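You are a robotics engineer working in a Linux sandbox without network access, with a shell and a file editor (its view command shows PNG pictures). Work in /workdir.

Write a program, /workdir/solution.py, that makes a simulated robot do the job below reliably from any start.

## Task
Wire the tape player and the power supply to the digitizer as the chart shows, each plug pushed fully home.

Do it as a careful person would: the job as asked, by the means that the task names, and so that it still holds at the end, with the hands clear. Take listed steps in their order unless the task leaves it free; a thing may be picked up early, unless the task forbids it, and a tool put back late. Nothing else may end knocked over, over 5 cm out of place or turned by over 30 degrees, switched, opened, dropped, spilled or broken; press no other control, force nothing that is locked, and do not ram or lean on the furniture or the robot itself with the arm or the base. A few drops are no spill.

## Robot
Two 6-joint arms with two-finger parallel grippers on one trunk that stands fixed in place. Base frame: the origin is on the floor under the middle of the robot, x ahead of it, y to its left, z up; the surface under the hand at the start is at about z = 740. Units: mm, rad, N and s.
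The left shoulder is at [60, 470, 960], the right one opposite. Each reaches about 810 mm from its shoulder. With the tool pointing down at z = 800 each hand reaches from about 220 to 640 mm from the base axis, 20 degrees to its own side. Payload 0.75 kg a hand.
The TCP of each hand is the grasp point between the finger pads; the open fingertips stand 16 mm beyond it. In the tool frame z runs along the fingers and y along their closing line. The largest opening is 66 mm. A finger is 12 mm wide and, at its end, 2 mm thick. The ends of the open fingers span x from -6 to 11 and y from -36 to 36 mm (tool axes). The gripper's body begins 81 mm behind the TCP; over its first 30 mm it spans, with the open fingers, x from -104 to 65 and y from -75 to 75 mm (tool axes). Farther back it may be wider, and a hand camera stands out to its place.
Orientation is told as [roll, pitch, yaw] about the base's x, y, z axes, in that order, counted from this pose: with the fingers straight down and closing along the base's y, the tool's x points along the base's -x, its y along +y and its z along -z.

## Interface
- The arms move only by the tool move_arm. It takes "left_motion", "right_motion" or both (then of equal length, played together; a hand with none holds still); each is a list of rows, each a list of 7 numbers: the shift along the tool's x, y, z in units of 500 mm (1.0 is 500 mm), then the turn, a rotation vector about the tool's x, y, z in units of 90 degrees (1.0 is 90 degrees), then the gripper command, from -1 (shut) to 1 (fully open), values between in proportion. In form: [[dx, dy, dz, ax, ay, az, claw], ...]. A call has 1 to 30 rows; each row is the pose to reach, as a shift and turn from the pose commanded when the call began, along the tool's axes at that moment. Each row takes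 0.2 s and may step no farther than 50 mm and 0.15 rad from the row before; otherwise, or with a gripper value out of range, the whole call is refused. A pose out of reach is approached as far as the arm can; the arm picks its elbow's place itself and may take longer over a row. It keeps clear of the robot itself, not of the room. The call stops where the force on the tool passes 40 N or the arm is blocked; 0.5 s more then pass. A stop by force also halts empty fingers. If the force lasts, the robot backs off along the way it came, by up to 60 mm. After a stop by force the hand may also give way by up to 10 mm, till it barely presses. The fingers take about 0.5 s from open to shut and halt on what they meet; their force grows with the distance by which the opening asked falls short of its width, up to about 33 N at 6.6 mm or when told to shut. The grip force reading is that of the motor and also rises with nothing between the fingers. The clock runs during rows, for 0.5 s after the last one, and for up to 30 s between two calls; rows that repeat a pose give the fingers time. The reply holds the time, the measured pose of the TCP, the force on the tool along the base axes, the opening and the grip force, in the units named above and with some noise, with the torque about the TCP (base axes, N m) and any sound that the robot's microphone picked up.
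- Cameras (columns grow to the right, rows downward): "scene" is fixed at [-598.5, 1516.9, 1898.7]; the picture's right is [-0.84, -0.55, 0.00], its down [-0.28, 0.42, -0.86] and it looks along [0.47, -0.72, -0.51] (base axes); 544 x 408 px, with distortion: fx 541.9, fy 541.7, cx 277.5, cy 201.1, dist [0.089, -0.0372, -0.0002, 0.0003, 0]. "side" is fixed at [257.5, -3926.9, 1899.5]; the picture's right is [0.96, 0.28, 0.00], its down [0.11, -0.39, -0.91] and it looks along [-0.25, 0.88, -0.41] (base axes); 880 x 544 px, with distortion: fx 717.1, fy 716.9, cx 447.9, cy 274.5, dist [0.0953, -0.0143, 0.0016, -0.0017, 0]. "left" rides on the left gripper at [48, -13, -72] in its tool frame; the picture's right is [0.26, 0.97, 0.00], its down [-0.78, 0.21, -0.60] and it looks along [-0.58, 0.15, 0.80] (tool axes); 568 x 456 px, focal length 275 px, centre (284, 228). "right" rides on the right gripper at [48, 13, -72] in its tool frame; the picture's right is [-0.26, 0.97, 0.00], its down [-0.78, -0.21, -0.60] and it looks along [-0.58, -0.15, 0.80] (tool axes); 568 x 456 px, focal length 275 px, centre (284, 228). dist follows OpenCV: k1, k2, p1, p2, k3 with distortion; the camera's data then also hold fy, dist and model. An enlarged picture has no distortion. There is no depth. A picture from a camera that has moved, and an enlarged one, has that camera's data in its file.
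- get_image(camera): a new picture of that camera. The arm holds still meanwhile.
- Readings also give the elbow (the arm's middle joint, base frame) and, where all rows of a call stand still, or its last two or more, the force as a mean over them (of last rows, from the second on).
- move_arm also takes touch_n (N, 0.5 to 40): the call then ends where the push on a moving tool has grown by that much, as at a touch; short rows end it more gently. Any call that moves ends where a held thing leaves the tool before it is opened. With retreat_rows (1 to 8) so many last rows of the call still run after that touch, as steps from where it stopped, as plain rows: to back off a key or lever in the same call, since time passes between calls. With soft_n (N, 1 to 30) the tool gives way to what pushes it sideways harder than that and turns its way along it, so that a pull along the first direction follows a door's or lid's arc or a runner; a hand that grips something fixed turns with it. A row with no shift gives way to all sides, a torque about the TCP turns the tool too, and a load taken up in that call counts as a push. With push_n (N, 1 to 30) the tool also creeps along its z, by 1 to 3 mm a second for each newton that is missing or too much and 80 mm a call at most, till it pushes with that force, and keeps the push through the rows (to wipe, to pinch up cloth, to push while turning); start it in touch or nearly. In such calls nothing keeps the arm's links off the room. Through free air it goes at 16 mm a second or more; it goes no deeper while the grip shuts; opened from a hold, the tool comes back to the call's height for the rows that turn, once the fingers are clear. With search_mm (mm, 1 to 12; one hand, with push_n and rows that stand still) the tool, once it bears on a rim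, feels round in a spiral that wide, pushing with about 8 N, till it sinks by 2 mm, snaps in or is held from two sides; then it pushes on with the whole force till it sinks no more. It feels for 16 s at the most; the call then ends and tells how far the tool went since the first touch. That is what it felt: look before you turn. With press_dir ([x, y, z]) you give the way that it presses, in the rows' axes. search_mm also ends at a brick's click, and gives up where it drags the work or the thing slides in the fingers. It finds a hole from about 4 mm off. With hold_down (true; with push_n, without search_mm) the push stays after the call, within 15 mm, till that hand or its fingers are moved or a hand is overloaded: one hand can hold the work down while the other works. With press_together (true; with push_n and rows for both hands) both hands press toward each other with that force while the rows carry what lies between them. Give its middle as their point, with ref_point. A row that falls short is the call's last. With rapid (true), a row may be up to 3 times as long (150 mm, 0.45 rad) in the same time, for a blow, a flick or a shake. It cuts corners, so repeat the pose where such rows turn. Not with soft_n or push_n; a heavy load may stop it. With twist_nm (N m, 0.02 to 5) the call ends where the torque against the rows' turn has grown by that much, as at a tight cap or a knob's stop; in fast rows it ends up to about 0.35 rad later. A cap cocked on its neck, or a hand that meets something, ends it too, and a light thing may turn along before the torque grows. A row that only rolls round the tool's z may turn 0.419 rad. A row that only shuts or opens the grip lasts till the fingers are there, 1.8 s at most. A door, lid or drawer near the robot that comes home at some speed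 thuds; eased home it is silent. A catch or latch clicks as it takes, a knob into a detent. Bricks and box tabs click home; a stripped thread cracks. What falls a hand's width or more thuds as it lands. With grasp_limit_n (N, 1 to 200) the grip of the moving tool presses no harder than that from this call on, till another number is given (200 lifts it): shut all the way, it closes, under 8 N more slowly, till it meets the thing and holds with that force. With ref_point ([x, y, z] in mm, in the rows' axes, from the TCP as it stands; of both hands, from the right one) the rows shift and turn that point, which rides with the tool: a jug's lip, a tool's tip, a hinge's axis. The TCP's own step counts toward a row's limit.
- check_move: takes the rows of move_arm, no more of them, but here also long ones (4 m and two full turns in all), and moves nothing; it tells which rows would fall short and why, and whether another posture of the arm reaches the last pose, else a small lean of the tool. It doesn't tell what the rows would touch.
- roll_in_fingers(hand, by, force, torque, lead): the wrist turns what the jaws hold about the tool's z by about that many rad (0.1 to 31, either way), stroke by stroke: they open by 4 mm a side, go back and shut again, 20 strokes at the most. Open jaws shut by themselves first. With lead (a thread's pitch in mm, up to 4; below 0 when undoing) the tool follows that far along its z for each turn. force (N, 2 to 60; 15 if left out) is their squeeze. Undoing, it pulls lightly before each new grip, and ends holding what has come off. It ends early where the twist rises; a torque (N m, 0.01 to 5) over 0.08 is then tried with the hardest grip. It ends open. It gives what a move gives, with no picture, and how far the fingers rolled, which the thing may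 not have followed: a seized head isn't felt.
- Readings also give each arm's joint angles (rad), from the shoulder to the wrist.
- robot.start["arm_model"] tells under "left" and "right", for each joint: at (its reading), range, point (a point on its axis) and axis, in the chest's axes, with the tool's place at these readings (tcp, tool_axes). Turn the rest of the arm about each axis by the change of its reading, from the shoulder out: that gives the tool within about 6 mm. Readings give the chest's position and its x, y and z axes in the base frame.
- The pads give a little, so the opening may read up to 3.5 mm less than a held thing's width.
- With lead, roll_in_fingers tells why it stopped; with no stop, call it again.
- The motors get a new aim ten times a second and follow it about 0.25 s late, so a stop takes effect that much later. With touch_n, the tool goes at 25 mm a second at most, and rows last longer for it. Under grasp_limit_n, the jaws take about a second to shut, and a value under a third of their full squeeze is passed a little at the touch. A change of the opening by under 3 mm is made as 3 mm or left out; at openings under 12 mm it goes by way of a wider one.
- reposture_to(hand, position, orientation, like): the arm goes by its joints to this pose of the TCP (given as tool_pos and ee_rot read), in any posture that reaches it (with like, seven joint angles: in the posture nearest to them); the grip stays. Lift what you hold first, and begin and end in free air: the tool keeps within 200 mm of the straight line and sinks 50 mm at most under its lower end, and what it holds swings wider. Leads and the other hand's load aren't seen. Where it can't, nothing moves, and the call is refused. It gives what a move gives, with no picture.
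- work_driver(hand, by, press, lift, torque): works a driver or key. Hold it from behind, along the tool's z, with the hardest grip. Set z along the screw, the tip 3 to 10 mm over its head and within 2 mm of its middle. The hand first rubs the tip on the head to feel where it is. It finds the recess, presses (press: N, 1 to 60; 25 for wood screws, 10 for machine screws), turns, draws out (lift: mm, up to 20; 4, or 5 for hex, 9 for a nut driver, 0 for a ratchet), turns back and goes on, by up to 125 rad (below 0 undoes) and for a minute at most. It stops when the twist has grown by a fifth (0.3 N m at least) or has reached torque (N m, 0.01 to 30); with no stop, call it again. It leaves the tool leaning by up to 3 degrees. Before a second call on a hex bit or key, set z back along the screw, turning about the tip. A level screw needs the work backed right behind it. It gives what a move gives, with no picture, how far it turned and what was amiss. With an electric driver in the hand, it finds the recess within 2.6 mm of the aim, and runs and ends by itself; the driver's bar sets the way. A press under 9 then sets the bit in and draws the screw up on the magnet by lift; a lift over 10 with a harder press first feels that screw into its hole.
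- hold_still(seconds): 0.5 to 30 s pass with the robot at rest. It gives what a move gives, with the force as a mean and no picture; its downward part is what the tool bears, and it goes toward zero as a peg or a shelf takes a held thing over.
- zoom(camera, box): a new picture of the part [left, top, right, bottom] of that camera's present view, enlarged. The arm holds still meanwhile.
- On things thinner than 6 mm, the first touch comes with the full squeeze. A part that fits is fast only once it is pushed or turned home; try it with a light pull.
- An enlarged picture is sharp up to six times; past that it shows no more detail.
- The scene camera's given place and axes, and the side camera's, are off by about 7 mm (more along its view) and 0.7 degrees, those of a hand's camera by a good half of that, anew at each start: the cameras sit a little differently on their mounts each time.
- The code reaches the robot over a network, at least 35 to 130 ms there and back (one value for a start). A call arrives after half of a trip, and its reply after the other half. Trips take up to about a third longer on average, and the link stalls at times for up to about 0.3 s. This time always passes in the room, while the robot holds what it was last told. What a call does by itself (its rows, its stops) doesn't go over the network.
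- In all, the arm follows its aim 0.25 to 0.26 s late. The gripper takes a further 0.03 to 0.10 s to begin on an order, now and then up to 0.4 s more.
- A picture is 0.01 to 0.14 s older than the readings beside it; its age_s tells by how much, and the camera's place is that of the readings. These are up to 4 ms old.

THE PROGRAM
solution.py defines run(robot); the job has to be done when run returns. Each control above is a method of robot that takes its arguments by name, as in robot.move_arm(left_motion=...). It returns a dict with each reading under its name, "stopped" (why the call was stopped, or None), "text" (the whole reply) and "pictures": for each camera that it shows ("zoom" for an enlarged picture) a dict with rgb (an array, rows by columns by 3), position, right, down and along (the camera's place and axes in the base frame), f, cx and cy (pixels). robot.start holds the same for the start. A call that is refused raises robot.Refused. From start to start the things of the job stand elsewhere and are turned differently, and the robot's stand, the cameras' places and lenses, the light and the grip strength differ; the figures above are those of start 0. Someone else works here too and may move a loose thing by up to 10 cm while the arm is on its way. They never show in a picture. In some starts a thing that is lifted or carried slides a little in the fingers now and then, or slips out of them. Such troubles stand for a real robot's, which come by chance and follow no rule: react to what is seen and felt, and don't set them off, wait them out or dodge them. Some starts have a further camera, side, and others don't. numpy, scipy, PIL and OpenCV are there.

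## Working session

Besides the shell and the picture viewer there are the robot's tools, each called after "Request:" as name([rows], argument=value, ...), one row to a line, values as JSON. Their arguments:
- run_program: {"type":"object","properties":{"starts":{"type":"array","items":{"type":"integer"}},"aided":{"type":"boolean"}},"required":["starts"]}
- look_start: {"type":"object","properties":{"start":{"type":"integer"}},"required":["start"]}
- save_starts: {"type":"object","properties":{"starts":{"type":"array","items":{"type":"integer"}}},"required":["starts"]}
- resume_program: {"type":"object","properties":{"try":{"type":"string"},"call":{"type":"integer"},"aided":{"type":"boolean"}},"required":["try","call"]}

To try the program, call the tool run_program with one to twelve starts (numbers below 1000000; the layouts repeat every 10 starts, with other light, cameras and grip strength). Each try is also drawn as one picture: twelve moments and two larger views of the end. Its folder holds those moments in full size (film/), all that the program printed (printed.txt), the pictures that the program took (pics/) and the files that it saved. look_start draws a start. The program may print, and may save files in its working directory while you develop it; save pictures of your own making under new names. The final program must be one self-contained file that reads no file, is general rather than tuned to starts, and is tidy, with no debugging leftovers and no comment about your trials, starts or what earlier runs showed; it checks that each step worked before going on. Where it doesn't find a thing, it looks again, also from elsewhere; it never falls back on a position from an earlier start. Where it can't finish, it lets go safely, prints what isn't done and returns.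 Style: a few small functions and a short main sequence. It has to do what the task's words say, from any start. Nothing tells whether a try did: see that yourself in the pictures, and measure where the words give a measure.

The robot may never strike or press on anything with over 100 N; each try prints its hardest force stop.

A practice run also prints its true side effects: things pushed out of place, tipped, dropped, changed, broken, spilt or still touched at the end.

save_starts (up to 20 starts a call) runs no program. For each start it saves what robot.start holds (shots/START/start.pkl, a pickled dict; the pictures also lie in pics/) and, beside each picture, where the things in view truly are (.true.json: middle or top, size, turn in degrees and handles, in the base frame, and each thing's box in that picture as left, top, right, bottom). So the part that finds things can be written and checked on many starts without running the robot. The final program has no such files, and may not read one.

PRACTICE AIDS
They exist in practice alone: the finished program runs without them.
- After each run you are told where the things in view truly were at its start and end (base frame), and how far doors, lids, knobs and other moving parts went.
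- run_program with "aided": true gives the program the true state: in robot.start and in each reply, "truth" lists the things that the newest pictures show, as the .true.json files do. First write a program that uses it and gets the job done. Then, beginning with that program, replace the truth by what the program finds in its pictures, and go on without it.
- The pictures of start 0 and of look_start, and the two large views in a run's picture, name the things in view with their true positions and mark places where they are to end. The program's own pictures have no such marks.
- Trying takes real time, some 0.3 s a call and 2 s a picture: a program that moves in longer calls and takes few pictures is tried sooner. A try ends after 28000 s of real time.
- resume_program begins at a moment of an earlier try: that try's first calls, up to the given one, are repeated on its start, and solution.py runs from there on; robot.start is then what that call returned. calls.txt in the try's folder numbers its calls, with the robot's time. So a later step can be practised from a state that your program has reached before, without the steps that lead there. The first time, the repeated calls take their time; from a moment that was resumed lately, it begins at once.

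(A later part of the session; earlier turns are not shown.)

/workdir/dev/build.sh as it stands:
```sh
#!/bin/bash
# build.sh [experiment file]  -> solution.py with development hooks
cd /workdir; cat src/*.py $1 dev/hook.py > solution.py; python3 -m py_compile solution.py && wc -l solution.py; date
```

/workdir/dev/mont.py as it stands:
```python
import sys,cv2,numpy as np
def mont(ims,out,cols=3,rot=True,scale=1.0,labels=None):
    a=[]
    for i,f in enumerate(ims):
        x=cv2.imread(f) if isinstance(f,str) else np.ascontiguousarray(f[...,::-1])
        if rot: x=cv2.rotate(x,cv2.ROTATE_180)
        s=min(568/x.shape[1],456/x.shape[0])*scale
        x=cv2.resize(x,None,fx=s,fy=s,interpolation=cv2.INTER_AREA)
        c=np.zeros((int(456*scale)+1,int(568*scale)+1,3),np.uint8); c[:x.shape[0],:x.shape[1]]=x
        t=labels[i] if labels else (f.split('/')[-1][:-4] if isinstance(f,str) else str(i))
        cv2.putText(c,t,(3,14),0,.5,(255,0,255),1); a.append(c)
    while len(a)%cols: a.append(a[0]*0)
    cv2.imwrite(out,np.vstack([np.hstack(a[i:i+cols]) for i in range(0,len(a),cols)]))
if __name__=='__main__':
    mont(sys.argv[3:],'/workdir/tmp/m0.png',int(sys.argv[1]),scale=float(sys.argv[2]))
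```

```bash
cd /workdir && cat src/d_plugs.py src/f_cell.py src/g_survey.py
```

```text
# ---------------------------------------------------------------- the plugs

PLUG_BODY = [(0, PLUG_RADIUS), (-27, PLUG_RADIUS), (-28, 5.5), (-28, 4.3), (-38, 3.1), (-38, 2), (-46, 2)]
PHONO_PIN, BARREL_PIN = [(14, 0), (14, .6), (12, 1.6), (0, 1.6)], [(10, 0), (10, 1.3), (8.3, 2.75), (0, 2.75)]
MIDDLE = np.array([-14., 0, 0])


class Plug:
    """A plug. Its frame lies in the middle of its body's front, with x along the pin."""

    def __init__(self, colour, frame, pin_shows=True):
        self.colour, self.frame, self.crowded, self.covered = colour, frame, False, False
        pin = (BARREL_PIN if colour == "black" else PHONO_PIN) if pin_shows else [(0, 0)]
        self.profile = np.array(pin + PLUG_BODY, float)
        self.pin = self.profile[0, 0]

    def middle(self):
        return carry(self.frame, MIDDLE)

    def outline(self, eye):
        """The silhouette: lines along the cones of the profile, and arcs of its rims."""
        rows, turns = [], np.linspace(0, 2 * np.pi, 36, endpoint=False)
        outward = np.c_[0 * turns, np.cos(turns), np.sin(turns)]
        sides = unit(np.diff(self.profile[:-2], axis=0))[:, ::-1] * (1, -1)
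        for (x, r), (x1, r1), normal in zip(self.profile, self.profile[1:], sides):
            cosine = (r * normal[1] + (x - eye[0]) * normal[0]) / max(normal[1] * np.hypot(*eye[1:]), 1e-6)
            for sign in (-1, 1) if abs(cosine) < 1 and x - x1 > 1.5 else ():
                turn = heading(eye[1:]) + sign * np.arccos(cosine)
                a, b = ((u, v * np.cos(turn), v * np.sin(turn)) for u, v in ((x, r), (x1, r1)))
                rows += [np.r_[row[:6], .25 if x > 0 else .1] for row in segment(a, b, (UP, UP), 0, 1.2)]
        for (x, r), before, after in zip(self.profile[1:], sides, sides[1:]):
            points = r * outward + (x, 0, 0)
            facing = [((eye - points) * (n[1] * outward + (n[0], 0, 0))).sum(axis=1) > 0 for n in (before, after)]
            rim = np.c_[points, np.cross((1, 0, 0), outward), np.full(len(turns), .25 if x > 0 else .1)]
            if before[0] * after[1] > before[1] * after[0]:
                rows += list(rim[facing[0] != facing[1]][::int(PLUG_RADIUS / r)])
        rows = np.array(rows)
        ray = rows[:, None, :3] + unit(eye - rows[:, :3])[:, None] * np.arange(1, 30, 1.5)[:, None]
        radius = np.interp(-ray[..., 0], -self.profile[:, 0], self.profile[:, 1], 0, 0)
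        rows = rows[(np.hypot(ray[..., 1], ray[..., 2]) > radius - .15).all(axis=1)]
        return rows[:, :3], rows[:, 3:6], rows[:, 6]

    def fit_in(self, view, guess, play, clear=None):
        """The best fit from near a guess; it is tried farther afield only if it is poor."""
        reach, best = 2 * view.f / np.linalg.norm(guess[:3, 3] - view.camera()[:3, 3]), None
        for shift in ((0, 0, 0), (-1, 0, 0), (1, 0, 0), (0, -1, 0), (0, 1, 0), (-2, 0, 0), (2, 0, 0)):
            fit = Fit(view, self.outline, guess @ pose(shift * play[:3]), play, reach, clear)
            best = fit if best is None or fit.count > best.count else best
            if best.quality > .85:
                break
        return best

    def hull(self):
        turns = np.arange(12) * np.pi / 6
        return np.array([(x, r * np.cos(a), r * np.sin(a)) for x, r in self.profile for a in turns])


def patch(xs, ys):
    return np.array([(x, y, 0) for x in xs for y in ys], float)


def ramp(values, low, high):
    return np.clip((values - low) / (high - low), 0, 1)


# Patches round a plug's middle, and how much its colour there counts for or against a plug.
PLUG_PATTERN = [(patch(range(-11, 13, 3), (-4.5, 4.5)), .7), (patch(range(-36, -15, 2), (0,)), .3),
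                (patch(range(-12, 13, 5), (-11, 11)), -.5), (patch(range(-30, -18, 3), (-7, 7)), -.3),
                (patch(range(19, 27, 2), (-5.5, 5.5)), -.3), (patch((32, 36), range(-6, 7, 3)), -.6)]
CABLE_PATTERN = [(patch(range(-12, 13, 3), (0,)), 1), (patch(range(-10, 11, 4), (-6, 6)), -1)]
BESIDE_PLUG = patch(range(-13, 8, 2), (-14, -12, -10, 10, 12, 14))
ON_PLUG = patch(range(-14, 13, 2), (-2, 0, 2))
BESIDE_CABLE = patch(range(-12, 13, 3), (-15, -12, -9, -7, 7, 9, 12, 15))
PLANK_FRONT, PLANK_BOTTOM, PLANK_TOP = 183., 770., 837.


def lead_colours(rgb, valid):
    """How much each pixel of a picture of the table has each lead's colour, from 0 to 1."""
    r, g, b = np.moveaxis(np.log(rgb + np.float32(4)), -1, 0)
    shades, known = np.dstack([g - 3.5, g - r, g - b]), valid[::4, ::4]
    small = np.clip(shades[::4, ::4] * (60, 150, 150) + 128.5, 0, 255).astype(np.uint8)
    small[~known] = np.median(small[known], axis=0) if known.any() else 0
    table = (cv2.resize(np.float32(cv2.medianBlur(small, 15)), rgb.shape[1::-1]) - 128) / np.float32((60, 150, 150))
    light, cyan, yellow = np.moveaxis(shades - table, -1, 0)
    grey = ramp(cyan - yellow, .04, .13)
    colours = {"black": np.maximum(grey * ramp(-light, 0, .25), ramp(np.minimum(cyan, yellow) - light, .8, 1.2)),
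               "yellow": ramp(yellow, .15, .5) * ramp(cyan, -.4, -.2),
               "white": grey * ramp(light, -.25, -.05),
               "red": ramp(-cyan, .2, .5)}
    return {colour: amount * valid for colour, amount in colours.items()}


class Plan:
    """A view of the table redrawn as seen from above, one pixel a mm, sorted by the leads' colours."""

    def __init__(self, view, table, boxes):
        self.view, self.height = view, table + PLUG_RADIUS
        eye = view.camera()[:3, 3]
        above = eye[2] - self.height
        corners = view.on_level(view.size * np.array([(0, 0), (0, 1), (1, 0), (1, 1)]), self.height)[:, :2]
        self.origin, end = np.clip([corners.min(axis=0), corners.max(axis=0)], eye[:2] - 450, eye[:2] + 450)
        x, y = np.meshgrid(*map(np.arange, self.origin, end + 8))
        self.points = np.dstack([x, y, 0 * x + self.height])
        pixels = view.project(self.points)
        hidden = view.cover([solid for box in boxes for solid in [box.body(1)] + box.plug_bodies()])
        self.valid = sample(view.clear * (1 - hidden), pixels, cv2.INTER_NEAREST) > 0
        self.valid &= np.linalg.norm(self.points - eye, axis=2) < 1.8 * above
        for z in (PLANK_BOTTOM, PLANK_TOP):
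            self.valid &= x + (eye[0] - x) * (z - self.height) / above > PLANK_FRONT
        self.rgb = sample(cv2.GaussianBlur(view.rgb, (0, 0), .3 + view.f / above / 3), pixels)
        self.colours = lead_colours(self.rgb, self.valid)
        self.clutter = np.max(list(self.colours.values()), axis=0)

    def at(self, image, points):
        """The mean of an image over each of these sets of points."""
        pixels = points.reshape(-1, points.shape[-2], 3)[..., :2] - self.origin
        return sample(np.asarray(image, np.float32), pixels).mean(axis=1)

    def sees(self, places, margin):
        return self.at(self.valid, places[:, None] + patch(*[(-margin, 0, margin)] * 2)) > .99

    def match(self, colour, pattern, places, yaws):
        """How well a pattern fits at each of these headings and places, up to 1."""
        scores = 0
        for points, weight in pattern:
            image = np.where(self.valid, self.colours[colour], weight < 0) - np.float32(weight < 0)
            means = [self.at(image, places[:, None] + carry(level((0, 0, 0), yaw), points)) for yaw in yaws]
            scores = scores + weight * (np.array(means) + (weight < 0))
        return scores

    def guesses(self, colour):
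        """Frames where the patches of this colour have the shape of a plug, and how well."""
        thick = cv2.blur(self.colours[colour], (9, 9)) > .6
        count, labels = cv2.connectedComponents(thick.astype(np.uint8))
        yaws = np.arange(0, 360, 6) * DEG
        for places in (self.points[labels == i] for i in range(1, count)):
            scores = self.match(colour, PLUG_PATTERN, places, yaws) if 25 < len(places) < 2500 else np.zeros(1)
            if scores.max() > .55:
                k = scores.max(axis=1).argmax()
                yield level(places[scores[k] > scores.max() - .03].mean(axis=0), yaws[k]) @ pose(-MIDDLE), scores.max()

    def plugs(self, colour, known=()):
        """The plugs of this colour that lie in view; the known ones are also sought by their edges alone."""
        found = []
        for frame, score in [*self.guesses(colour), *((plug.frame, .6) for plug in known)]:
            plug = Plug(colour, frame)
            if any(np.linalg.norm(plug.middle() - other.middle()) < 14 for other in found):
                continue
            fit = plug.fit_in(self.view, frame, spread((3, 2, 2), (1, 4, 6)))
            if fit.count > 35 and fit.quality > max(.55, 1.35 - score):
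                middle = carry(fit.pose(), MIDDLE)
                if middle[2] < self.height + 3:
                    middle = self.view.on_level(self.view.project(middle), self.height)
                around = level(middle, heading(fit.pose()[:3, 0]))
                plug.frame = around @ pose(-MIDDLE)
                plug.crowded = self.at(self.clutter > .7, carry(around, BESIDE_PLUG))[0] > .04
                plug.covered = plug.crowded and self.at(self.colours[colour] < .4, carry(around, ON_PLUG))[0] > .08
                found.append(plug)
        return found

    def cables(self, colour):
        """Frames on this colour's cable, x along it, where it lies free enough to be pinched."""
        places, yaws, found = self.points[self.colours[colour] > .7][::2], np.arange(0, 180, 6) * DEG, []
        if 0 < len(places) < 20000:
            scores = self.match(colour, CABLE_PATTERN, places, yaws)
            for j in np.argsort(-scores.max(axis=0))[:(scores.max(axis=0) > .8).sum()]:
                if all(np.linalg.norm(places[j] - other[:3, 3]) > 12 for other in found):
                    found.append(level(places[j], yaws[scores[:, j].argmax()]))
        found = [frame for frame in found if self.at(self.clutter > .7, carry(frame, BESIDE_CABLE))[0] < .03]
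        for frame in found:
            frame[:2, 3] = self.view.on_level(self.view.project(frame[:3, 3]), self.height - PLUG_RADIUS + 2)[:2]
        return found


# ---------------------------------------------------------------- the work place

# Points of the gripper in the tool frame: its rail, the two housings and the wrist; then a finger.
GRIPPER = np.vstack([block((-18, 20), (-75, 75), (-93, -70), 20), block((-104, -55), (-24, 24), (-133, -102), 20),
                     block((38, 65), (-26, 26), (-90, -66), 20), block((-33, 33), (-33, 33), (-200, -93), 40)])
FINGER_RIBS = np.array([[(-2, 2, 16), (8.3, 2, 16), (3, 2, 16)], [(-18, 9, -30), (15, 9, -30), (0, 25, -30)],
                        [(-23, 16, -45), (21, 16, -45), (0, 32, -45)], [(-23, 26, -70), (21, 26, -70), (0, 32, -70)]])
FINGER_POINTS = np.vstack([np.linspace(a, b, n).reshape(-1, 3) for a, b, n in zip(FINGER_RIBS, FINGER_RIBS[1:], (12, 4, 4))])
LOWER_VIEW = unit(np.array([0., -.4, 1.]))
LOWER_HALVES = [(0, 0, 310, 248), (258, 0, 568, 248)]
TUCKED = (-.35, 1.9, 0, 1.3)
TRAVEL_HEIGHT = 140.


class Cell:
    """The robot and what it knows of the things before it."""

    def __init__(self, robot):
        self.robot, self.table = robot, TABLE
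        self.arms = [Arm(robot, "left"), Arm(robot, "right")]
        self.boxes = self.player, self.digitizer, self.supply = make_boxes()
        self.plugs, self.cables, self.failures = [], {}, []
        self.rng = np.random.default_rng(0)
        self.places = block((200, 900), (-660, 660), (TABLE, TABLE), 20)
        self.interest, self.clutter = np.zeros(len(self.places)), np.zeros(len(self.places))

    def loose(self, colour):
        return [plug for plug in self.plugs if plug.colour == colour]

    def open_boxes(self, colour):
        return [box for box in self.boxes if colour in box.jacks and colour not in box.filled]

    def open_jacks(self):
        return [(box, colour) for box in self.boxes for colour in box.jacks if colour not in box.filled]

    def gaps(self, points):
        """How far these points are from the boxes, the chart behind them and the robot's plank."""
        gaps = [np.hypot(*np.maximum(points[:, [0, 2]] - (PLANK_FRONT, PLANK_TOP), 0).T)]
        gaps += [box.distance(points) for box in self.boxes if box.frame is not None]
        if self.digitizer.frame is not None:
            x, y, z = carry(inv(self.digitizer.frame), points).T
            gaps.append(np.max([165 + .25 * z - x, z - 300, y - 220], axis=0))
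        return np.min(gaps, axis=0)

    def room(self, arm, q, opening=OPENING):
        """The least gap between the arm and anything that it must not touch."""
        T, joints, _ = arm.chain(q)
        fingers = carry(T, np.vstack([(FINGER_POINTS + (0, opening / 2, 0)) * (1, side, 1) for side in (-1, 1)]))
        body = carry(T, GRIPPER)
        links = np.vstack([np.linspace(joints[1], joints[2], 6)[2:], np.linspace(joints[2], joints[4], 7)[1:]])
        return min(self.gaps(np.vstack([fingers, body])).min(), self.gaps(links).min() - 45,
                   body[:, 2].min() - self.table - 4, links[:, 2].min() - self.table - 45)

    def strain(self, arm, q, opening=OPENING, gap=2.):
        """How awkward a posture is: 0 when it is easy, infinite when it is out of the question."""
        if q is None:
            return np.inf
        inside = min(np.minimum(a - arm.limits[:, 0], arm.limits[:, 1] - a).min() for a in (q, q - arm.offset))
        margins = np.array([q[2] - .5, q[4] - .35, inside - .02, self.room(arm, q, opening) - gap])
        return np.inf if margins.min() < 0 else 2 * (np.maximum(1 - margins / (.6, .5, .15, 12), 0) ** 2).sum()

    def above(self, arm, q, height):
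        """The posture with the tool raised to this height over the table, drawn in if need be."""
        T = arm.tool_at(q)
        rise, inward = max(0, self.table + height - T[2, 3]), unit((arm.shoulder - T[:3, 3]) * (1, 1, 0))
        for share in (0, .2, .4, .8):
            up = arm.solve(pose(rise * (UP + share * inward)) @ T, q)
            if up is not None and up[2] > min(q[2], .7) - .05:
                return up
        return q

    def travel(self, arm, q):
        """Go to these joint angles over the things on the table, drawing the arm in if need be."""
        a, b = (self.above(arm, end, TRAVEL_HEIGHT) for end in (arm.joints(), q))
        rooms = [self.room(arm, between) for between in np.linspace(a, b, 10)]
        way = [a, b, q]
        if min(rooms) < min(15, rooms[0] - 2, rooms[-1] - 2):
            way[1:1] = [np.r_[end[0], TUCKED, end[5]] if arm.opening else self.above(arm, end, 210) for end in (a, b)]
        arm.follow(way, stride=40 if arm.opening else 30)
        if arm.reply["stopped"] or np.abs(arm.joints() - q).max() > .12:
            raise Trouble(f"the {arm.side} arm did not get through: {arm.reply['stopped']}")

    def park(self, arm):
        rest = arm.solve(hand((270, 470 * np.sign(arm.shoulder[1]), 1080), 0))
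        if np.abs(arm.joints() - rest).max() > .1:
            self.travel(arm, rest)
            arm.reposture(rest)

    def use(self, arm):
        self.park(self.arms[arm is self.arms[0]])
        return arm

    def face(self, point, distance, yaw, pitch, arms=None):
        """Bring a hand's camera to look at a point, as nearly in this way as is easy; gives the arm."""
        options = []
        for arm, turn, lean in itertools.product(arms or self.arms, (0, -25, 25, -55, 55, -90, 90), (0, 15, 30)):
            T = aimed(arm, point, distance, yaw + turn * DEG, pitch + lean * DEG)
            q = arm.solve(raised(T, max(0, self.table + 115 - T[2, 3])))
            cost = self.strain(arm, q, gap=15) + abs(turn) / 30 + lean / 15
            if cost < np.inf:
                options.append((cost + np.linalg.norm(arm.tool()[:3, 3] - point) / 600, arm, q))
        if not options:
            raise OutOfReach("no arm can look there")
        _, arm, q = min(options, key=lambda option: option[0])
        arm.opening = OPENING
        self.travel(self.use(arm), q)
        return arm


def aimed(arm, point, distance, yaw, pitch, roll=0.):
    """The tool pose from which the camera has a point in the part of its view below the fingers."""
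    T = hand((0, 0, 0), yaw, pitch, roll)
    return pose(point - carry(T @ arm.mount, distance * LOWER_VIEW)) @ T


# ---------------------------------------------------------------- finding the boxes

def spot_boxes(cell):
    """First, rough frames of the tape player and the digitizer."""
    wanted = [cell.player, cell.digitizer]
    for side, pitch, yaw in itertools.product((1, -1), (28, 12), (-20, -50, 10, 40)):
        arm = cell.use(cell.arms[side < 0])
        cell.travel(arm, arm.solve(hand((290, 70 * side, 1030), yaw * DEG, pitch * DEG)))
        for part in LOWER_HALVES + [(142, 60, 426, 288)]:
            for box, fit in spot_by_jacks(arm.look(part), wanted, cell.table).items():
                box.frame = upright(fit.pose(), cell.table)
        if all(box.frame is not None for box in wanted):
            return
    raise Trouble("the tape player and the digitizer were not both found")


def calibration_poses(cell, arm, count):
    """Poses that look at the jacks in such different postures that they tell most about the arm."""
    rng, options = cell.rng, []
    for box in [cell.player, cell.digitizer] * 150:
        middle = box.jack("white")[:3, 3]
        yaw = heading(box.frame[:3, 0]) + rng.uniform(-70, 70) * DEG
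        T = aimed(arm, middle, rng.uniform(200, 330), yaw, rng.uniform(0, 55) * DEG, rng.uniform(-35, 35) * DEG)
        faces = -unit(carry(inv(box.jack("white")), (T @ arm.mount)[:3, 3]))[0] > .55
        q = arm.solve(T) if faces and T[2, 3] > cell.table + 140 else None
        if cell.strain(arm, q, gap=35) < 2.5:
            to_jack = inv(box.jack("white")) @ T
            J = np.hstack([adjoint(to_jack) @ arm.chain(q)[2], adjoint(to_jack @ arm.mount), np.eye(6)[:, [0, 1, 5]]])
            options.append((q, J / spread(.6, .2)[:, None]))
    info, chosen = np.diag(np.r_[ARM_PLAY, 20, 20, .1] ** -2), []
    while options and len(chosen) < count:
        q, J = options.pop(np.argmax([np.linalg.slogdet(info + J.T @ J)[1] for _, J in options]))
        info += J.T @ J
        chosen.append(q)
    return sorted(chosen, key=lambda q: q[5])


def calibrate_arms(cell):
    """Learn each arm's joint offsets and camera mount from its views of the two larger boxes."""
    wanted, views = [cell.player, cell.digitizer], []
    for arm in cell.arms:
        cell.use(arm)
        for q in calibration_poses(cell, arm, 8):
            cell.travel(arm, q)
            views += [arm.look(), arm.look((142, 0, 426, 228))]
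    sightings = [item for view in views for item in spot_by_jacks(view, wanted, cell.table).items()]
    cell.table, misses = calibrate(cell.arms, sightings, cell.table)
    fits = [(box, Fit(view, box.outline, box.frame, spread(3, 1), 4)) for view in views for box in wanted]
    sightings = [(box, fit) for box, fit in fits if fit.count > 50 and fit.quality > .6]
    cell.table, misses = calibrate(cell.arms, sightings, cell.table)
    note("calibration", len(sightings), np.median(misses), misses.max(), cell.table)


def locate(cell, box):
    """Find a box at or near its last frame, from one side after another."""
    last = box.frame
    for aside, turn in ((0, 0), (-90, 20), (90, -20), (-180, -15), (180, 15)):
        box.frame = last @ pose((0, aside, 0))
        point, yaw = carry(box.frame, np.array([0, 0, JACK_HEIGHT])), heading(last[:3, 0]) + turn * DEG
        if box.find_in(cell.face(point, 280, yaw, 25 * DEG).look_at(point, 1.3)):
            return
    box.frame = last
    raise Trouble(f"the {box.name} was not found")


# ---------------------------------------------------------------- finding the plugs

def nearness(points, others, width):
    """From 1 down to 0 as points and others lie farther apart on the table."""
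    offsets = np.reshape(points, (-1, 1, 3)) - np.reshape(others, (1, -1, 3))
    return np.exp(-(offsets[..., :2] ** 2).sum(axis=2) / width ** 2)


def wonder_about(cell, places, width):
    """Mark the table round these places as worth a look."""
    outside = cell.gaps(cell.places + 40 * UP) > 10
    cell.interest = np.maximum(cell.interest, nearness(cell.places, places, width).max(axis=1) * outside)


def wonder_about_all(cell):
    ends = [carry(box.frame, np.array([-130, y, 0])) for box, y in ((cell.player, 200), (cell.supply, 0))]
    wonder_about(cell, np.linspace(*ends, 20), 160)


def forget(cell, plugs):
    for plug in plugs:
        cell.plugs.remove(plug)
        wonder_about(cell, plug.middle(), 90)


def observe(cell, view):
    """Bring what is known of the loose plugs and the cables up to date with a view."""
    plan = Plan(view, cell.table, cell.boxes)
    cell.interest[plan.sees(cell.places, 22)] *= .1
    seen = plan.sees(cell.places, 8)
    cell.clutter[seen] = plan.at(plan.clutter > .7, cell.places[:, None] + patch(*[range(-9, 10, 3)] * 2))[seen]
    for colour in plan.colours:
        known, wanted = cell.loose(colour), len(cell.open_boxes(colour))
        found = plan.plugs(colour, known)[:wanted]
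        if found: note("saw", colour, [(p.middle()[:2].round(), round(heading(p.frame[:3, 0]) / DEG), "crowded" * int(p.crowded) + "covered" * int(p.covered)) for p in found])
        cell.plugs = [plug for plug in cell.plugs if plug not in known
                      or all(np.linalg.norm(plug.middle() - new.middle()) > 30 for new in found)]
        forget(cell, [plug for plug in cell.loose(colour) if plan.sees(plug.middle()[None], 28)[0]])
        forget(cell, cell.loose(colour)[::-1][wanted - len(found):])
        cell.plugs += found
        unseen = [frame for frame in cell.cables.get(colour, []) if not plan.sees(frame[None, :3, 3], 12)[0]]
        cell.cables[colour] = unseen + plan.cables(colour)


def look_over(cell, point):
    yaw = heading(cell.digitizer.frame[:3, 0]) + cell.rng.uniform(-20, 20) * DEG
    with contextlib.suppress(OutOfReach):
        arm = cell.face(point, 270, yaw, -8 * DEG)
        for part in LOWER_HALVES:
            observe(cell, arm.look(part))


def survey(cell):
    """Look at the table where it is most worth it, till every loose plug is known or all has been seen."""
    while len(cell.plugs) < len(cell.open_jacks()):
        worth = nearness(cell.places[::3], cell.places, 80) @ cell.interest ** 2
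        if worth.max() < 2:
            return
        point = cell.places[::3][worth.argmax()]
        cell.interest *= 1 - .3 * nearness(cell.places, point, 120)[:, 0]
        look_over(cell, point)


def look_closely(cell, arm, frame):
    """Look at the place of a grip just before taking it."""
    point = carry(frame, MIDDLE)
    observe(cell, cell.face(point, 205, heading(frame[:3, 0]), 8 * DEG, [arm]).look_at(point, 2))


def gap_at(cell, box, colour):
    """How far the plug in a jack stands out from home, as seen from above; None if there is none."""
    for turn in (0, 30, -30):
        point = box.jack(colour)[:3, 3]
        view = cell.face(point, 200, heading(box.frame[:3, 0]) + turn * DEG, 12 * DEG).look_at(point, 2)
        clear = view.clear
        jack = box.fit_jack(view.hide(box.plug_bodies()), colour, box.jack(colour), spread((3, 3, 1), (.3, .3, 1.5)))
        if jack.quality < .7:
            note("gap: box unclear", jack.count, jack.quality, fit=jack)
            locate(cell, box)
            continue
        guess, play = jack.pose() @ pose((-3, 0, 0)), spread((3, .4, .4), (1, 2, 2))
        fit = Plug(colour, None, pin_shows=False).fit_in(view, guess, play, clear)
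        note("gap", box.name, colour, jack.count, jack.quality, fit.count, fit.quality, twist(inv(jack.pose()) @ fit.pose()) / spread(1, 1), fit=fit)
        if fit.quality > .55:
            return -(inv(jack.pose()) @ fit.pose())[0, 3]
    return None
```

```bash
cd /workdir && cat src/h_plan.py src/i_act.py src/z_main.py
```

```text
# ---------------------------------------------------------------- choosing the grips

PITCHES = np.array([24, 33, 42, 16, 50]) * DEG
PICK_ROLLS = np.array([0, 10, -10, 20, -20]) * DEG
JACK_ROLLS = np.array([0] + [sign * roll for roll in (10, 20, 30, 38, 44, 49, 54) for sign in (1, -1)]) * DEG
PICK_OPENING, RELEASE_OPENING = 24., 20.
EASY, PULL, HAND_OVER = 8., 10., 12.
SHORTEST_CABLE = 300.


def rolled(frame, roll):
    return frame @ pose(turn=(roll, 0, 0))


def hold(pitch, roll=0., spare=1.):
    """A plug's frame in the tool's, when gripped with the fingertips that much over the table."""
    z = 16 * np.cos(pitch) + 8.3 * np.sin(pitch) + (8.5 * np.sin(abs(roll)) + spare - PLUG_RADIUS) / np.cos(roll)
    return inv(hand((3.2 / np.cos(pitch) - z * np.tan(pitch) - 17, 0, z), 0, pitch))


def cheapest(options):
    """The option whose first item is least, or None if that is infinite."""
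    best = min(options, key=lambda option: option[0], default=(np.inf,))
    return best if best[0] < np.inf else None


def best_roll(cell, arm, rolls, weight, tool, opening):
    """Cost, roll and posture for the best of these rolls; tool(roll) gives the tool's pose."""
    options = []
    for roll in rolls:
        if all(cost > abs(roll) * weight for cost, _, _ in options):
            q = arm.solve(tool(roll))
            options.append((cell.strain(arm, q, opening) + abs(roll) * weight, roll, q))
    return cheapest(options)


def way_to_pick(cell, arm, plug, pitch):
    """The best way to grip a lying plug: cost, roll, posture and the plug's frame in the tool's."""
    spare, rolls = (4., PICK_ROLLS[:1]) if plug.crowded else (1., PICK_ROLLS)
    way = best_roll(cell, arm, rolls, 6, lambda roll: rolled(plug.frame, roll) @ inv(hold(pitch, roll, spare)), PICK_OPENING)
    return way and (*way, hold(pitch, way[1], spare))


def way_to_insert(cell, arm, box, colour, held):
    """The best way to bring a held plug home in a jack: cost, roll and posture."""
    return best_roll(cell, arm, JACK_ROLLS, 2, lambda roll: rolled(box.jack(colour), roll) @ inv(held), RELEASE_OPENING)


def ways_to_insert(cell, box, colour):
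    ways = {(arm, pitch): way_to_insert(cell, arm, box, colour, hold(pitch)) for arm in cell.arms for pitch in PITCHES}
    return {grip: way for grip, way in ways.items() if way}


def jacks_due(cell):
    """The ways into each open jack, but for those whose plug would stand in the way of another."""
    ways = {jack: ways_to_insert(cell, *jack) for jack in cell.open_jacks()}

    def hinders(box, colour):
        others = [ways[box, other] for other in box.jacks if other != colour and ways.get((box, other))]
        box.filled.add(colour)
        rooms = [max(cell.room(arm, way[2], RELEASE_OPENING) for (arm, _), way in other.items()) for other in others]
        box.filled.remove(colour)
        return min(rooms, default=np.inf) < 2
    return {jack: way for jack, way in ways.items() if not hinders(*jack)} or ways


def swing(arm, a, b):
    """How far the hand turns about the vertical between two postures."""
    return abs((b - a)[[0, 5]] @ arm.axes[[0, 5], 2])


def crosses(cell, plug, box):
    """Whether the lead would cross itself with this plug in this box."""
    jacks = [other.jack(plug.colour)[:3, 3] for other in (box, *cell.open_boxes(plug.colour))]
    return any((plug.middle() - end.middle()) @ (jacks[0] - jack) < 0 for end in cell.loose(plug.colour) for jack in jacks)


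def jobs(cell, plug, due):
    """Each way to grip a plug: cost, arm, pitch, and the box that it can then go to, if any."""
    boxes = [box for box in cell.open_boxes(plug.colour) if (box, plug.colour) in due]
    for arm, pitch in itertools.product(cell.arms, PITCHES):
        pick = way_to_pick(cell, arm, plug, pitch)
        if not pick:
            continue
        cost = .6 * pick[0] + 3 * abs(pitch - PITCHES[0]) + 2 * plug.crowded
        yield cost + HAND_OVER, arm, pitch, None
        for box in boxes:
            way = due[box, plug.colour].get((arm, pitch))
            if way and swing(arm, pick[2], way[2]) < 220 * DEG:
                extra = way[0] - min(other[0] for other in due[box, plug.colour].values())
                yield cost + extra + swing(arm, pick[2], way[2]) / 2 + 8 * crosses(cell, plug, box), arm, pitch, box


def suits(cell, colour, place, yaw, due):
    """Whether a plug that lay like this could go straight to its jack."""
    plug = Plug(colour, level(place, yaw) @ pose(-MIDDLE))
    return any(cost < EASY for cost, *_ in jobs(cell, plug, due))


def awkwardness(cell, colour, points):
    """How badly these places suit a loose plug: it should lie free, well on the table and near its jack."""
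    fronts = [carry(box.jack(colour), np.array([-150, 0, 0])) for box in cell.open_boxes(colour)]
    out = np.min([box.distance(points) for box in cell.boxes], axis=0)
    return (3 * nearness(points, cell.places, 30) @ cell.clutter - 3 * nearness(points, fronts, 250).max(axis=1)
            + 5 * (1 - ramp(cell.gaps(points + 40 * UP), 30, 100)) + 20 * ramp(out, 170, 220))


def on_leash(cell, colour, points, start, spare):
    """Which points a part of a lead, with that much cable beyond it, can go to with no pull on a seated plug."""
    free = np.ones(len(points), bool)
    for box in (box for box in cell.boxes if colour in box.filled):
        spans = np.linalg.norm(np.vstack([points, start]) - carry(box.jack(colour), np.array([-60, 0, -30])), axis=1)
        free = spans[:-1] < max(spans[-1] - 10, SHORTEST_CABLE - 60 - spare)
    return free


def open_points(cell):
    points = cell.places * (1, 1, 0) + (cell.table + PLUG_RADIUS) * UP
    return points[(cell.gaps(points + 40 * UP) > 50) & (np.min([box.distance(points) for box in cell.boxes], axis=0) < 230)]


def ways_to_lay(cell, arm, colour, held):
    """Place, heading and posture of ways to lay the held plug down, the best first."""
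    now, points = arm.tool() @ held, open_points(cell)
    points = points[on_leash(cell, colour, points, now[:3, 3], 0)]
    costs = awkwardness(cell, colour, points) + np.linalg.norm(points - now[:3, 3], axis=1) / 400
    for place, turn in itertools.product(points[np.argsort(costs)[:240:3]], (0, 45, -45, 90, -90)):
        yaw = heading(now[:3, 0]) + turn * DEG
        q = arm.solve(level(place + 2 * UP, yaw) @ pose(-MIDDLE) @ inv(held))
        if cell.strain(arm, q, PICK_OPENING) < 2 and swing(arm, q, arm.joints()) < 180 * DEG:
            yield place, yaw, q


def pinch_at(frame, pitch):
    """The tool's pose that pinches a cable."""
    return frame @ pose((17, 0, 0)) @ inv(hold(pitch, spare=-.5))


def ways_to_pull(cell, colour, end, due):
    """Arm, cable frame, pitch and shift of pulls that draw a lead's end into the open, the best first."""
    points = open_points(cell)
    for frame in sorted(cell.cables[colour], key=lambda frame: np.linalg.norm(frame[:3, 3] - end)):
        start, grips = frame[:3, 3], []
        trail = np.linalg.norm(start - end)
        for arm, turn, pitch in itertools.product(cell.arms, (0, np.pi), np.array([10, 25, 40]) * DEG):
            T = pinch_at(frame @ pose(turn=UP * turn), pitch)
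            grips.append((cell.strain(arm, arm.solve(T), PICK_OPENING, 5) + pitch, arm, turn, pitch, T))
        grips = sorted((grip for grip in grips if grip[0] < 5), key=lambda grip: grip[0])
        goals = points[on_leash(cell, colour, points, start, trail) & (np.linalg.norm(points - end, axis=1) > trail + 70)]
        if trail < 50 or not grips or not len(goals):
            continue
        places = goals - trail * unit(goals - end)
        costs = awkwardness(cell, colour, places) + np.linalg.norm(goals - start, axis=1) / 300
        for k, (_, arm, turn, pitch, T) in itertools.product(np.argsort(costs)[:60:5], grips):
            way = [arm.solve(pose((goals[k] - start) * part + 15 * UP) @ T) for part in (1, .75, .5, .25)]
            if all(cell.strain(arm, q, PICK_OPENING, 5) < 5 for q in way) and np.abs(np.diff(way, axis=0)).max() < 1:
                good = suits(cell, colour, places[k], heading(end - goals[k]), due)
                yield good, arm, frame @ pose(turn=UP * turn), pitch, goals[k] - start


# ---------------------------------------------------------------- handling the plugs

PAD = np.array([3.5, 0, 10])
HOME_GAP, ENTERED, MOST_SHOVE = 1.2, 2., 18.
FORCES = (0, 7, 10, 12, 14, 16, 19, 22, 26)
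AIMS = [(0, 0), (0, 1.2), (0, -1.2), (1.2, 0), (-1.2, 0), (0, 2.2), (0, -2.2)]


def grasp(cell, arm, q):
    """Bring the fingers down to a posture and shut them; gives the width that they hold."""
    target = arm.tool_at(q)
    upward = unit(np.cross(np.cross(target[:3, 1], UP), target[:3, 1]))
    arm.opening = PICK_OPENING
    cell.travel(arm, cell.above(arm, q, target[2, 3] - cell.table + 50))
    arm.glide(pose(15 * upward) @ target)
    arm.settle(pose(15 * upward) @ target, PAD, np.array([1.5, 1.5, 3]), 3)
    miss = arm.settle(target, PAD, np.array([1.5, 1.5, .7]), 4)
    note("descended", miss, carry(arm.tool(), PAD) - carry(target, PAD), quiet=miss < 1.5)
    if miss > 5:
        raise Trouble("the fingers did not get down")
    return arm.grip(0)


def let_go(arm):
    """Take the load off the arm, open the fingers and draw them back."""
    arm.glide(arm.tool())
    arm.grip(RELEASE_OPENING)
    arm.glide(moved(arm.tool(), (0, 0, -35, 0, 0, 0)))


def measure(view, plug, held, play):
    """The frame of the held plug in the tool's, from a view; None if it isn't seen there."""
    fit = plug.fit_in(view, view.tool() @ held, play, view.finger_free([np.sign(view.arm.mount[1, 3])], .2))
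    note("held", view.width, fit.count, fit.quality, twist(inv(view.tool() @ held) @ fit.pose()) / spread(1, 1), fit=fit, quiet=fit.quality > .6 and play[0] < 1)
    return view.arm.mount @ fit.relative if 9.5 < view.width < 13.3 and fit.quality > .4 else None


def look_in_hand(arm, plug, held):
    view = arm.look_at(carry(arm.tool() @ held, MIDDLE), 2.5)
    held = measure(view, plug, held, spread((2, .7, 1.5), (.5, 4, 1.5)))
    if held is None:
        raise Trouble(f"the {plug.colour} plug is not held well")
    return held


def pick(cell, arm, plug, pitch):
    """Grip a lying plug after a close look at it, and lift it a little. Gives its frame in the tool's."""
    look_closely(cell, arm, plug.frame)
    cell.failures.append(plug.middle())
    fresh = [new for new in cell.loose(plug.colour) if np.linalg.norm(new.middle() - plug.middle()) < 20]
    way = fresh and fresh[0] is not plug and fresh[0].covered <= plug.covered and way_to_pick(cell, arm, fresh[0], pitch)
    if not way:
        raise Trouble(f"the {plug.colour} plug does not lie as it did")
    forget(cell, cell.loose(plug.colour))
    width = grasp(cell, arm, way[2])
    if not 9.5 < width < 13.3:
        raise Trouble(f"the fingers shut to {width} mm on the {plug.colour} plug")
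    arm.glide(pose(30 * UP - 20 * fresh[0].frame[:3, 0]) @ arm.tool())
    held = look_in_hand(arm, plug, way[3])
    cell.failures.pop()
    return held


def lay_down(cell, arm, colour, held, due):
    """Lay the held plug down, if possible where an arm can take it straight to its jack."""
    ways = list(itertools.islice(ways_to_lay(cell, arm, colour, held), 150))
    if not ways:
        raise Trouble(f"there is no place for the {colour} plug")
    place, yaw, q = next((way for way in ways if suits(cell, colour, *way[:2], due)), ways[0])
    note("laying down", place, yaw / DEG)
    cell.travel(arm, cell.above(arm, q, 50))
    arm.glide(arm.tool_at(q))
    let_go(arm)
    wonder_about(cell, place, 90)


def pull_clear(cell, colour, end, due):
    """Draw a lead's end, which can't be gripped where it is, into the open by its cable."""
    cell.failures.append(end)
    look_over(cell, end)
    ways = list(itertools.islice(ways_to_pull(cell, colour, end, due), 60))
    if not ways:
        raise Trouble(f"the {colour} lead can't be drawn clear")
    good, arm, frame, pitch, shift = max(ways, key=lambda way: way[0])
    note("PULL", colour, end, good, arm.side, frame[:3, 3], pitch / DEG, shift)
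    look_closely(cell, arm, frame @ pose(-MIDDLE))
    fresh = min(cell.cables[colour], key=lambda other: np.linalg.norm((other - frame)[:3, 3]), default=np.eye(4))
    fresh = fresh @ pose(turn=UP * np.pi * (fresh[:3, 0] @ frame[:3, 0] < 0))
    q = arm.solve(pinch_at(fresh, pitch))
    if np.linalg.norm((fresh - frame)[:3, 3]) > 16 or cell.strain(arm, q, PICK_OPENING) == np.inf:
        raise Trouble(f"the {colour} cable does not lie as it did")
    forget(cell, cell.loose(colour))
    note("pinch", grasp(cell, arm, q))
    for step in (15 * UP, shift, -10 * UP):
        arm.glide(pose(step) @ arm.tool())
    note("pulled", arm.read("grip_width"))
    let_go(arm)
    wonder_about(cell, np.linspace(end, frame[:3, 3] + shift, 5), 70)


def approach(cell, arm, plug, held, box):
    """Carry the held plug to over its jack and find both anew. Gives its hold and the roll to insert with."""
    for arrived in (False, True, True, True):
        way = way_to_insert(cell, arm, box, plug.colour, held)
        if not way:
            raise Trouble(f"the {plug.colour} plug can't go into the {box.name} as it is held")
        jack = box.jack(plug.colour)
        over = arm.solve(pose(-50 * jack[:3, 0]) @ arm.tool_at(way[2]), way[2])
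        over = cell.above(arm, way[2] if over is None else over, TRAVEL_HEIGHT)
        if arrived and np.linalg.norm((arm.tool_at(over) - arm.tool())[:3, 3]) < 30:
            return held, way[1]
        cell.travel(arm, over)
        held = look_in_hand(arm, plug, held)
        if not box.find_in(arm.look_at(jack[:3, 3], 1.2).hide([carry(arm.tool() @ held, plug.hull())])):
            raise Lost(box)
    raise Lost(box)


def see_tip(arm, plug, held, box, guesses):
    """The plug's hold and the jack's frame from one close look, or None if either is unclear."""
    view = arm.look_at((arm.tool() @ held)[:3, 3], 1.9)
    held = measure(view, plug, held, spread((.7, .3, .5), (.2, 1, .5)))
    if held is None:
        return None
    view.hide([carry(view.tool() @ held, plug.hull())] + box.plug_bodies())
    fits = [box.fit_jack(view, plug.colour, guess, spread((2, 1.5, .7), (.2, .2, 1.2))) for guess in guesses]
    fit = max(fits, key=lambda fit: fit.count * fit.quality)
    jack = guesses[0]; note("tip", carry(inv(fit.pose()) @ view.tool() @ held, np.array([plug.pin, 0, 0])), fit.count, fit.quality, (twist(inv(jack) @ fit.pose()) / spread(1, 1))[[0, 1, 2, 5]], "F", arm.read("force") @ jack[:3, 0], fit=fit)
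    return (held, fit.pose()) if fit.quality > .5 else None


def push_home(arm, plug, held, box, roll, depth):
    """Line the held plug up by eye, then push a little harder each time till it is home. Gives its depth."""
    first = jack = box.jack(plug.colour)
    aims, forces, tip = itertools.cycle(AIMS), iter(FORCES), np.array([plug.pin, 0, 0])
    aim = next(aims)

    def tool_for(depth):
        return rolled(jack @ pose((depth - plug.pin, *aim)), roll) @ inv(held)
    for _ in range(40):
        carried = [level(carry(arm.tool() @ held, tip * (1 - x / plug.pin)), heading(jack[:3, 0])) for x in (depth, plug.pin)]
        seen = see_tip(arm, plug, held, box, [jack] + carried * int(depth > ENTERED))
        if seen is None:
            break
        held, jack = seen
        box.place_by_jack(plug.colour, jack)
        depth, *offset = carry(inv(jack) @ arm.tool() @ held, tip)
        if depth > plug.pin - HOME_GAP or np.linalg.norm((jack - first)[:3, 3]) > MOST_SHOVE:
            break
        if depth > ENTERED:
            force = next(forces, None)
            if force is None:
                break
            note("push", force)
            arm.glide(pose(jack[:3, 0] * (plug.pin - depth)) @ arm.tool(), stride=4, force=jack[:3, 0] * (force + .01))
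        elif depth > -1.3:
            aim = next(aims)
            arm.glide(tool_for(-6), stride=4)
        elif depth < -5.5 or np.linalg.norm(np.subtract(offset, aim)) > 1.2:
            arm.settle(tool_for(-3.3), carry(held, tip), .7, 5)
        else:
            arm.glide(tool_for(5), stride=4, force=jack[:3, 0] * 2)
    return depth


def insert(cell, arm, plug, held, box):
    held, roll = approach(cell, arm, plug, held, box)
    note("roll", roll / DEG)
    before = rolled(box.jack(plug.colour), roll) @ pose((-plug.pin - 12, 0, 0)) @ inv(held)
    arm.glide(pose(25 * UP - 12 * box.frame[:3, 0]) @ before, stride=25)
    arm.glide(before)
    if push_home(arm, plug, held, box, roll, -12) < ENTERED:
        arm.glide(before)
        raise Trouble(f"the {plug.colour} plug did not enter the {box.name}")
    box.filled.add(plug.colour)
    let_go(arm)


def push_again(cell, box, colour, gap):
    """Grip a plug that stands out of its jack and push it home."""
    box.filled.remove(colour)
    way = cheapest((way[0] + pitch, arm, pitch, way[1]) for (arm, pitch), way in ways_to_insert(cell, box, colour).items())
    box.filled.add(colour)
    if not way:
        raise OutOfReach(f"the {colour} plug in the {box.name} is out of reach")
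    _, arm, pitch, roll = way
    plug = Plug(colour, rolled(box.jack(colour), roll) @ pose((-gap, 0, 0)))
    grasp(cell, cell.use(arm), arm.solve(plug.frame @ inv(hold(pitch))))
    push_home(arm, plug, look_in_hand(arm, plug, hold(pitch)), box, roll, plug.pin - gap)
    let_go(arm)


def is_home(cell, box, colour):
    """Check a seated plug; one that stands out is pushed again, a missing one is sought anew."""
    gap = gap_at(cell, box, colour)
    if gap is None:
        box.filled.remove(colour)
        wonder_about(cell, box.jack(colour)[:3, 3], 200)
    elif gap > HOME_GAP:
        push_again(cell, box, colour, gap)
    return gap is not None and gap <= HOME_GAP


def wire(cell, due, plug, arm, pitch, box):
    """Take a plug to a box, or with no box to where it can be taken there."""
    note("JOB", plug.colour, plug.middle(), arm.side, pitch / DEG, box and box.name)
    held = pick(cell, arm, plug, pitch)
    if box is None:
        return lay_down(cell, arm, plug.colour, held, due)
    try:
        insert(cell, arm, plug, held, box)
    except Trouble as trouble:
        note("trouble in hand", trouble)
        cell.failures.append(plug.middle())
        wonder_about(cell, arm.tool()[:3, 3], 150)
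        if not arm.opening and arm.read("grip_width") > 1:
            lay_down(cell, arm, plug.colour, hold(pitch, spare=3), due)
        raise
    is_home(cell, box, plug.colour)


# ---------------------------------------------------------------- the job

MOST_STEPS, MOST_TROUBLES = 40, 8


def seek_end(cell, due, colour):
    """Look everywhere for a missing plug; if it stays hidden, draw it out by its cable."""
    wonder_about_all(cell)
    survey(cell)
    if len(cell.loose(colour)) < len(cell.open_boxes(colour)) and cell.cables[colour]:
        known = [plug.middle() for plug in cell.loose(colour)]
        known += [box.jack(colour)[:3, 3] for box in cell.boxes if colour in box.filled]
        points = [frame[:3, 3] for frame in cell.cables[colour]]
        start = known[0] if known else points[0]
        last = max(points, key=lambda point: np.linalg.norm(point - start))
        pull_clear(cell, colour, last + 50 * unit((last - start) * (1, 1, 0)), due)


def next_step(cell):
    """Do the easiest thing that gets a loose plug nearer to home."""
    survey(cell)
    due, steps = jacks_due(cell), []
    fronts = [carry(box.jack(colour), np.array([-80, 0, 0])) for box, colour in cell.open_jacks()]
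    for colour in sorted({colour for _, colour in due}):
        options = {plug: list(jobs(cell, plug, due)) for plug in cell.loose(colour)}
        for plug, own in options.items():
            failed = nearness(plug.middle(), cell.failures, 15).sum()
            extra = 3 * failed + 12 * plug.covered + 8 * (not all(options.values()))
            extra -= 2 * nearness(plug.middle(), fronts, 110).max()
            steps += [(cost + extra, wire, (due, plug, *job)) for cost, *job in own]
            steps.append((PULL + 2 * failed + 8 * bool(own) * (not plug.covered) * (failed < 1.5), pull_clear, (colour, plug.middle(), due)))
        if len(options) < len(cell.open_boxes(colour)):
            steps.append((HAND_OVER + 8, seek_end, (due, colour)))
    cost, step, arguments = cheapest(steps)
    note("STEP", step.__name__, cost)
    step(cell, *arguments)


def recover(cell, trouble):
    """Open the hands, and find a box that has gone astray."""
    for arm in cell.arms:
        if arm.opening < OPENING:
            with contextlib.suppress(Trouble):
                let_go(arm)
    if isinstance(trouble, Lost):
        with contextlib.suppress(Trouble):
            locate(cell, trouble.args[0])


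def wire_all(cell):
    troubles = 0
    for _ in range(MOST_STEPS):
        try:
            if cell.open_jacks():
                next_step(cell)
            elif all(is_home(cell, box, colour) for box in cell.boxes for colour in box.jacks):
                return True
        except Trouble as trouble:
            note("TROUBLE", trouble)
            troubles += 1
            recover(cell, trouble)
            if troubles >= MOST_TROUBLES:
                break
    return False


def run(robot):
    cell = Cell(robot)
    for arm in cell.arms:
        cell.park(arm)
    spot_boxes(cell)
    calibrate_arms(cell)
    cell.supply.frame = cell.digitizer.frame @ pose((0, -240, 0))
    locate(cell, cell.supply)
    wonder_about_all(cell)
    done = wire_all(cell)
    for arm in cell.arms:
        cell.park(arm)
    print("done" if done else "NOT DONE", [(box.name, colour) for box, colour in cell.open_jacks()])
```

```bash
cd /workdir; cat dev/off.py
```

```text
"offline helpers: load the program and logged views"
import glob,pickle,sys,types,os,time
sys.path.insert(0,'/workdir/dev')
exec('\n'.join(open(f).read() for f in sorted(glob.glob('/workdir/src/*.py'))))
from mont import mont
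def note(*a,**k):
    if VERB: print(*a)
VERB=False
def pic(o):
    p=dict(list(o['pictures'].values())[0])
    if p['rgb'].ndim<3: p['rgb']=np.ascontiguousarray(cv2.imdecode(p['rgb'],1)[...,::-1])
    return p
np.set_printoptions(precision=2,suppress=True,linewidth=200)
def load(D):
    D=D if '/' in D else glob.glob(f'/workdir/runs/{D}_*')[0]
    log=pickle.load(open(D+'/log.pkl','rb')); rob=types.SimpleNamespace(start=log[0][2])
    arms=[Arm(rob,s) for s in ('left','right')]; V=[]
    for i,(n,k,o,*rest) in enumerate(log[1:]):
        if 'left_tool_pos' in o:
            for a in arms: a.reply=o
        if n in('get_image','zoom') and k['camera'] in ('left','right'):
            a=arms[k['camera']=='right']; v=View(a,pic(o)); v.i=i+1; v.truth=o.get('truth'); v.zoom=n=='zoom'; v.tag=rest; V.append(v)
    return log,arms,V
def draw(v,fits=(),mask=True,s=2):
    im=cv2.resize(v.rgb,None,fx=s,fy=s,interpolation=cv2.INTER_CUBIC)
    if mask: cv2.drawContours(im,cv2.findContours(cv2.resize(v.clear,None,fx=s,fy=s),cv2.RETR_LIST,cv2.CHAIN_APPROX_NONE)[0],-1,(0,255,255),1)
    for f in fits:
        if not f.count: continue
        for p,g in zip(v.pixels(carry(f.relative,f.points)),f.good): cv2.circle(im,tuple(np.round((p+.5)*s*4-2).astype(int)),6,(0,255,0) if g else (255,0,255),-1,cv2.LINE_AA,2)
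    return im
import json,re
def restore(log,arms,i=-1):
    st=log[i][3]; boxes=make_boxes()
    for a,(o,m,_) in zip(arms,st['arms']): a.offset,a.mount,a.stand=o,m,st.get('stand',np.eye(4))
    for b,f in zip(boxes,st['boxes']): b.frame=f
    return st['table'],boxes
def all_truth(log):
    T=[]
    for e in log:
        for t in e[2].get('truth') or []:
            if not any(u['name']==t['name'] and np.linalg.norm(np.subtract(u['centre'],t['centre']))<3 for u in T): T.append(t)
    return T

def at(D,i,log=None):
    "cell as it was at call i, and the view of that call"
    log=log or pickle.load(open(D+'/log.pkl','rb')); cell=Cell(types.SimpleNamespace(start=log[0][2])); st=log[i][3]
    for a,(o,m,aim) in zip(cell.arms,st['arms']): a.offset,a.mount,a.stand,a.aim=o,m,st['stand'],aim; a.reply=[e[2] for e in log[:i+1] if 'left_tool_pos' in e[2]][-1]
    for b,f,fl in zip(cell.boxes,st['boxes'],st['filled']): b.frame,b.filled=f,set(fl)
    cell.table=st['table']
    for c,f,cr in st['plugs']: cell.plugs.append(Plug(c,f)); cell.plugs[-1].crowded,cell.plugs[-1].covered=cr if isinstance(cr,tuple) else (False,False)
    return cell,(View(cell.arms[log[i][1]['camera']=='right'],pic(log[i][2])) if log[i][0] in('zoom','get_image') else None)
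```

```bash
cd /workdir && dev/build.sh
```

```text
1570 solution.py
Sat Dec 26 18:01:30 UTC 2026
```

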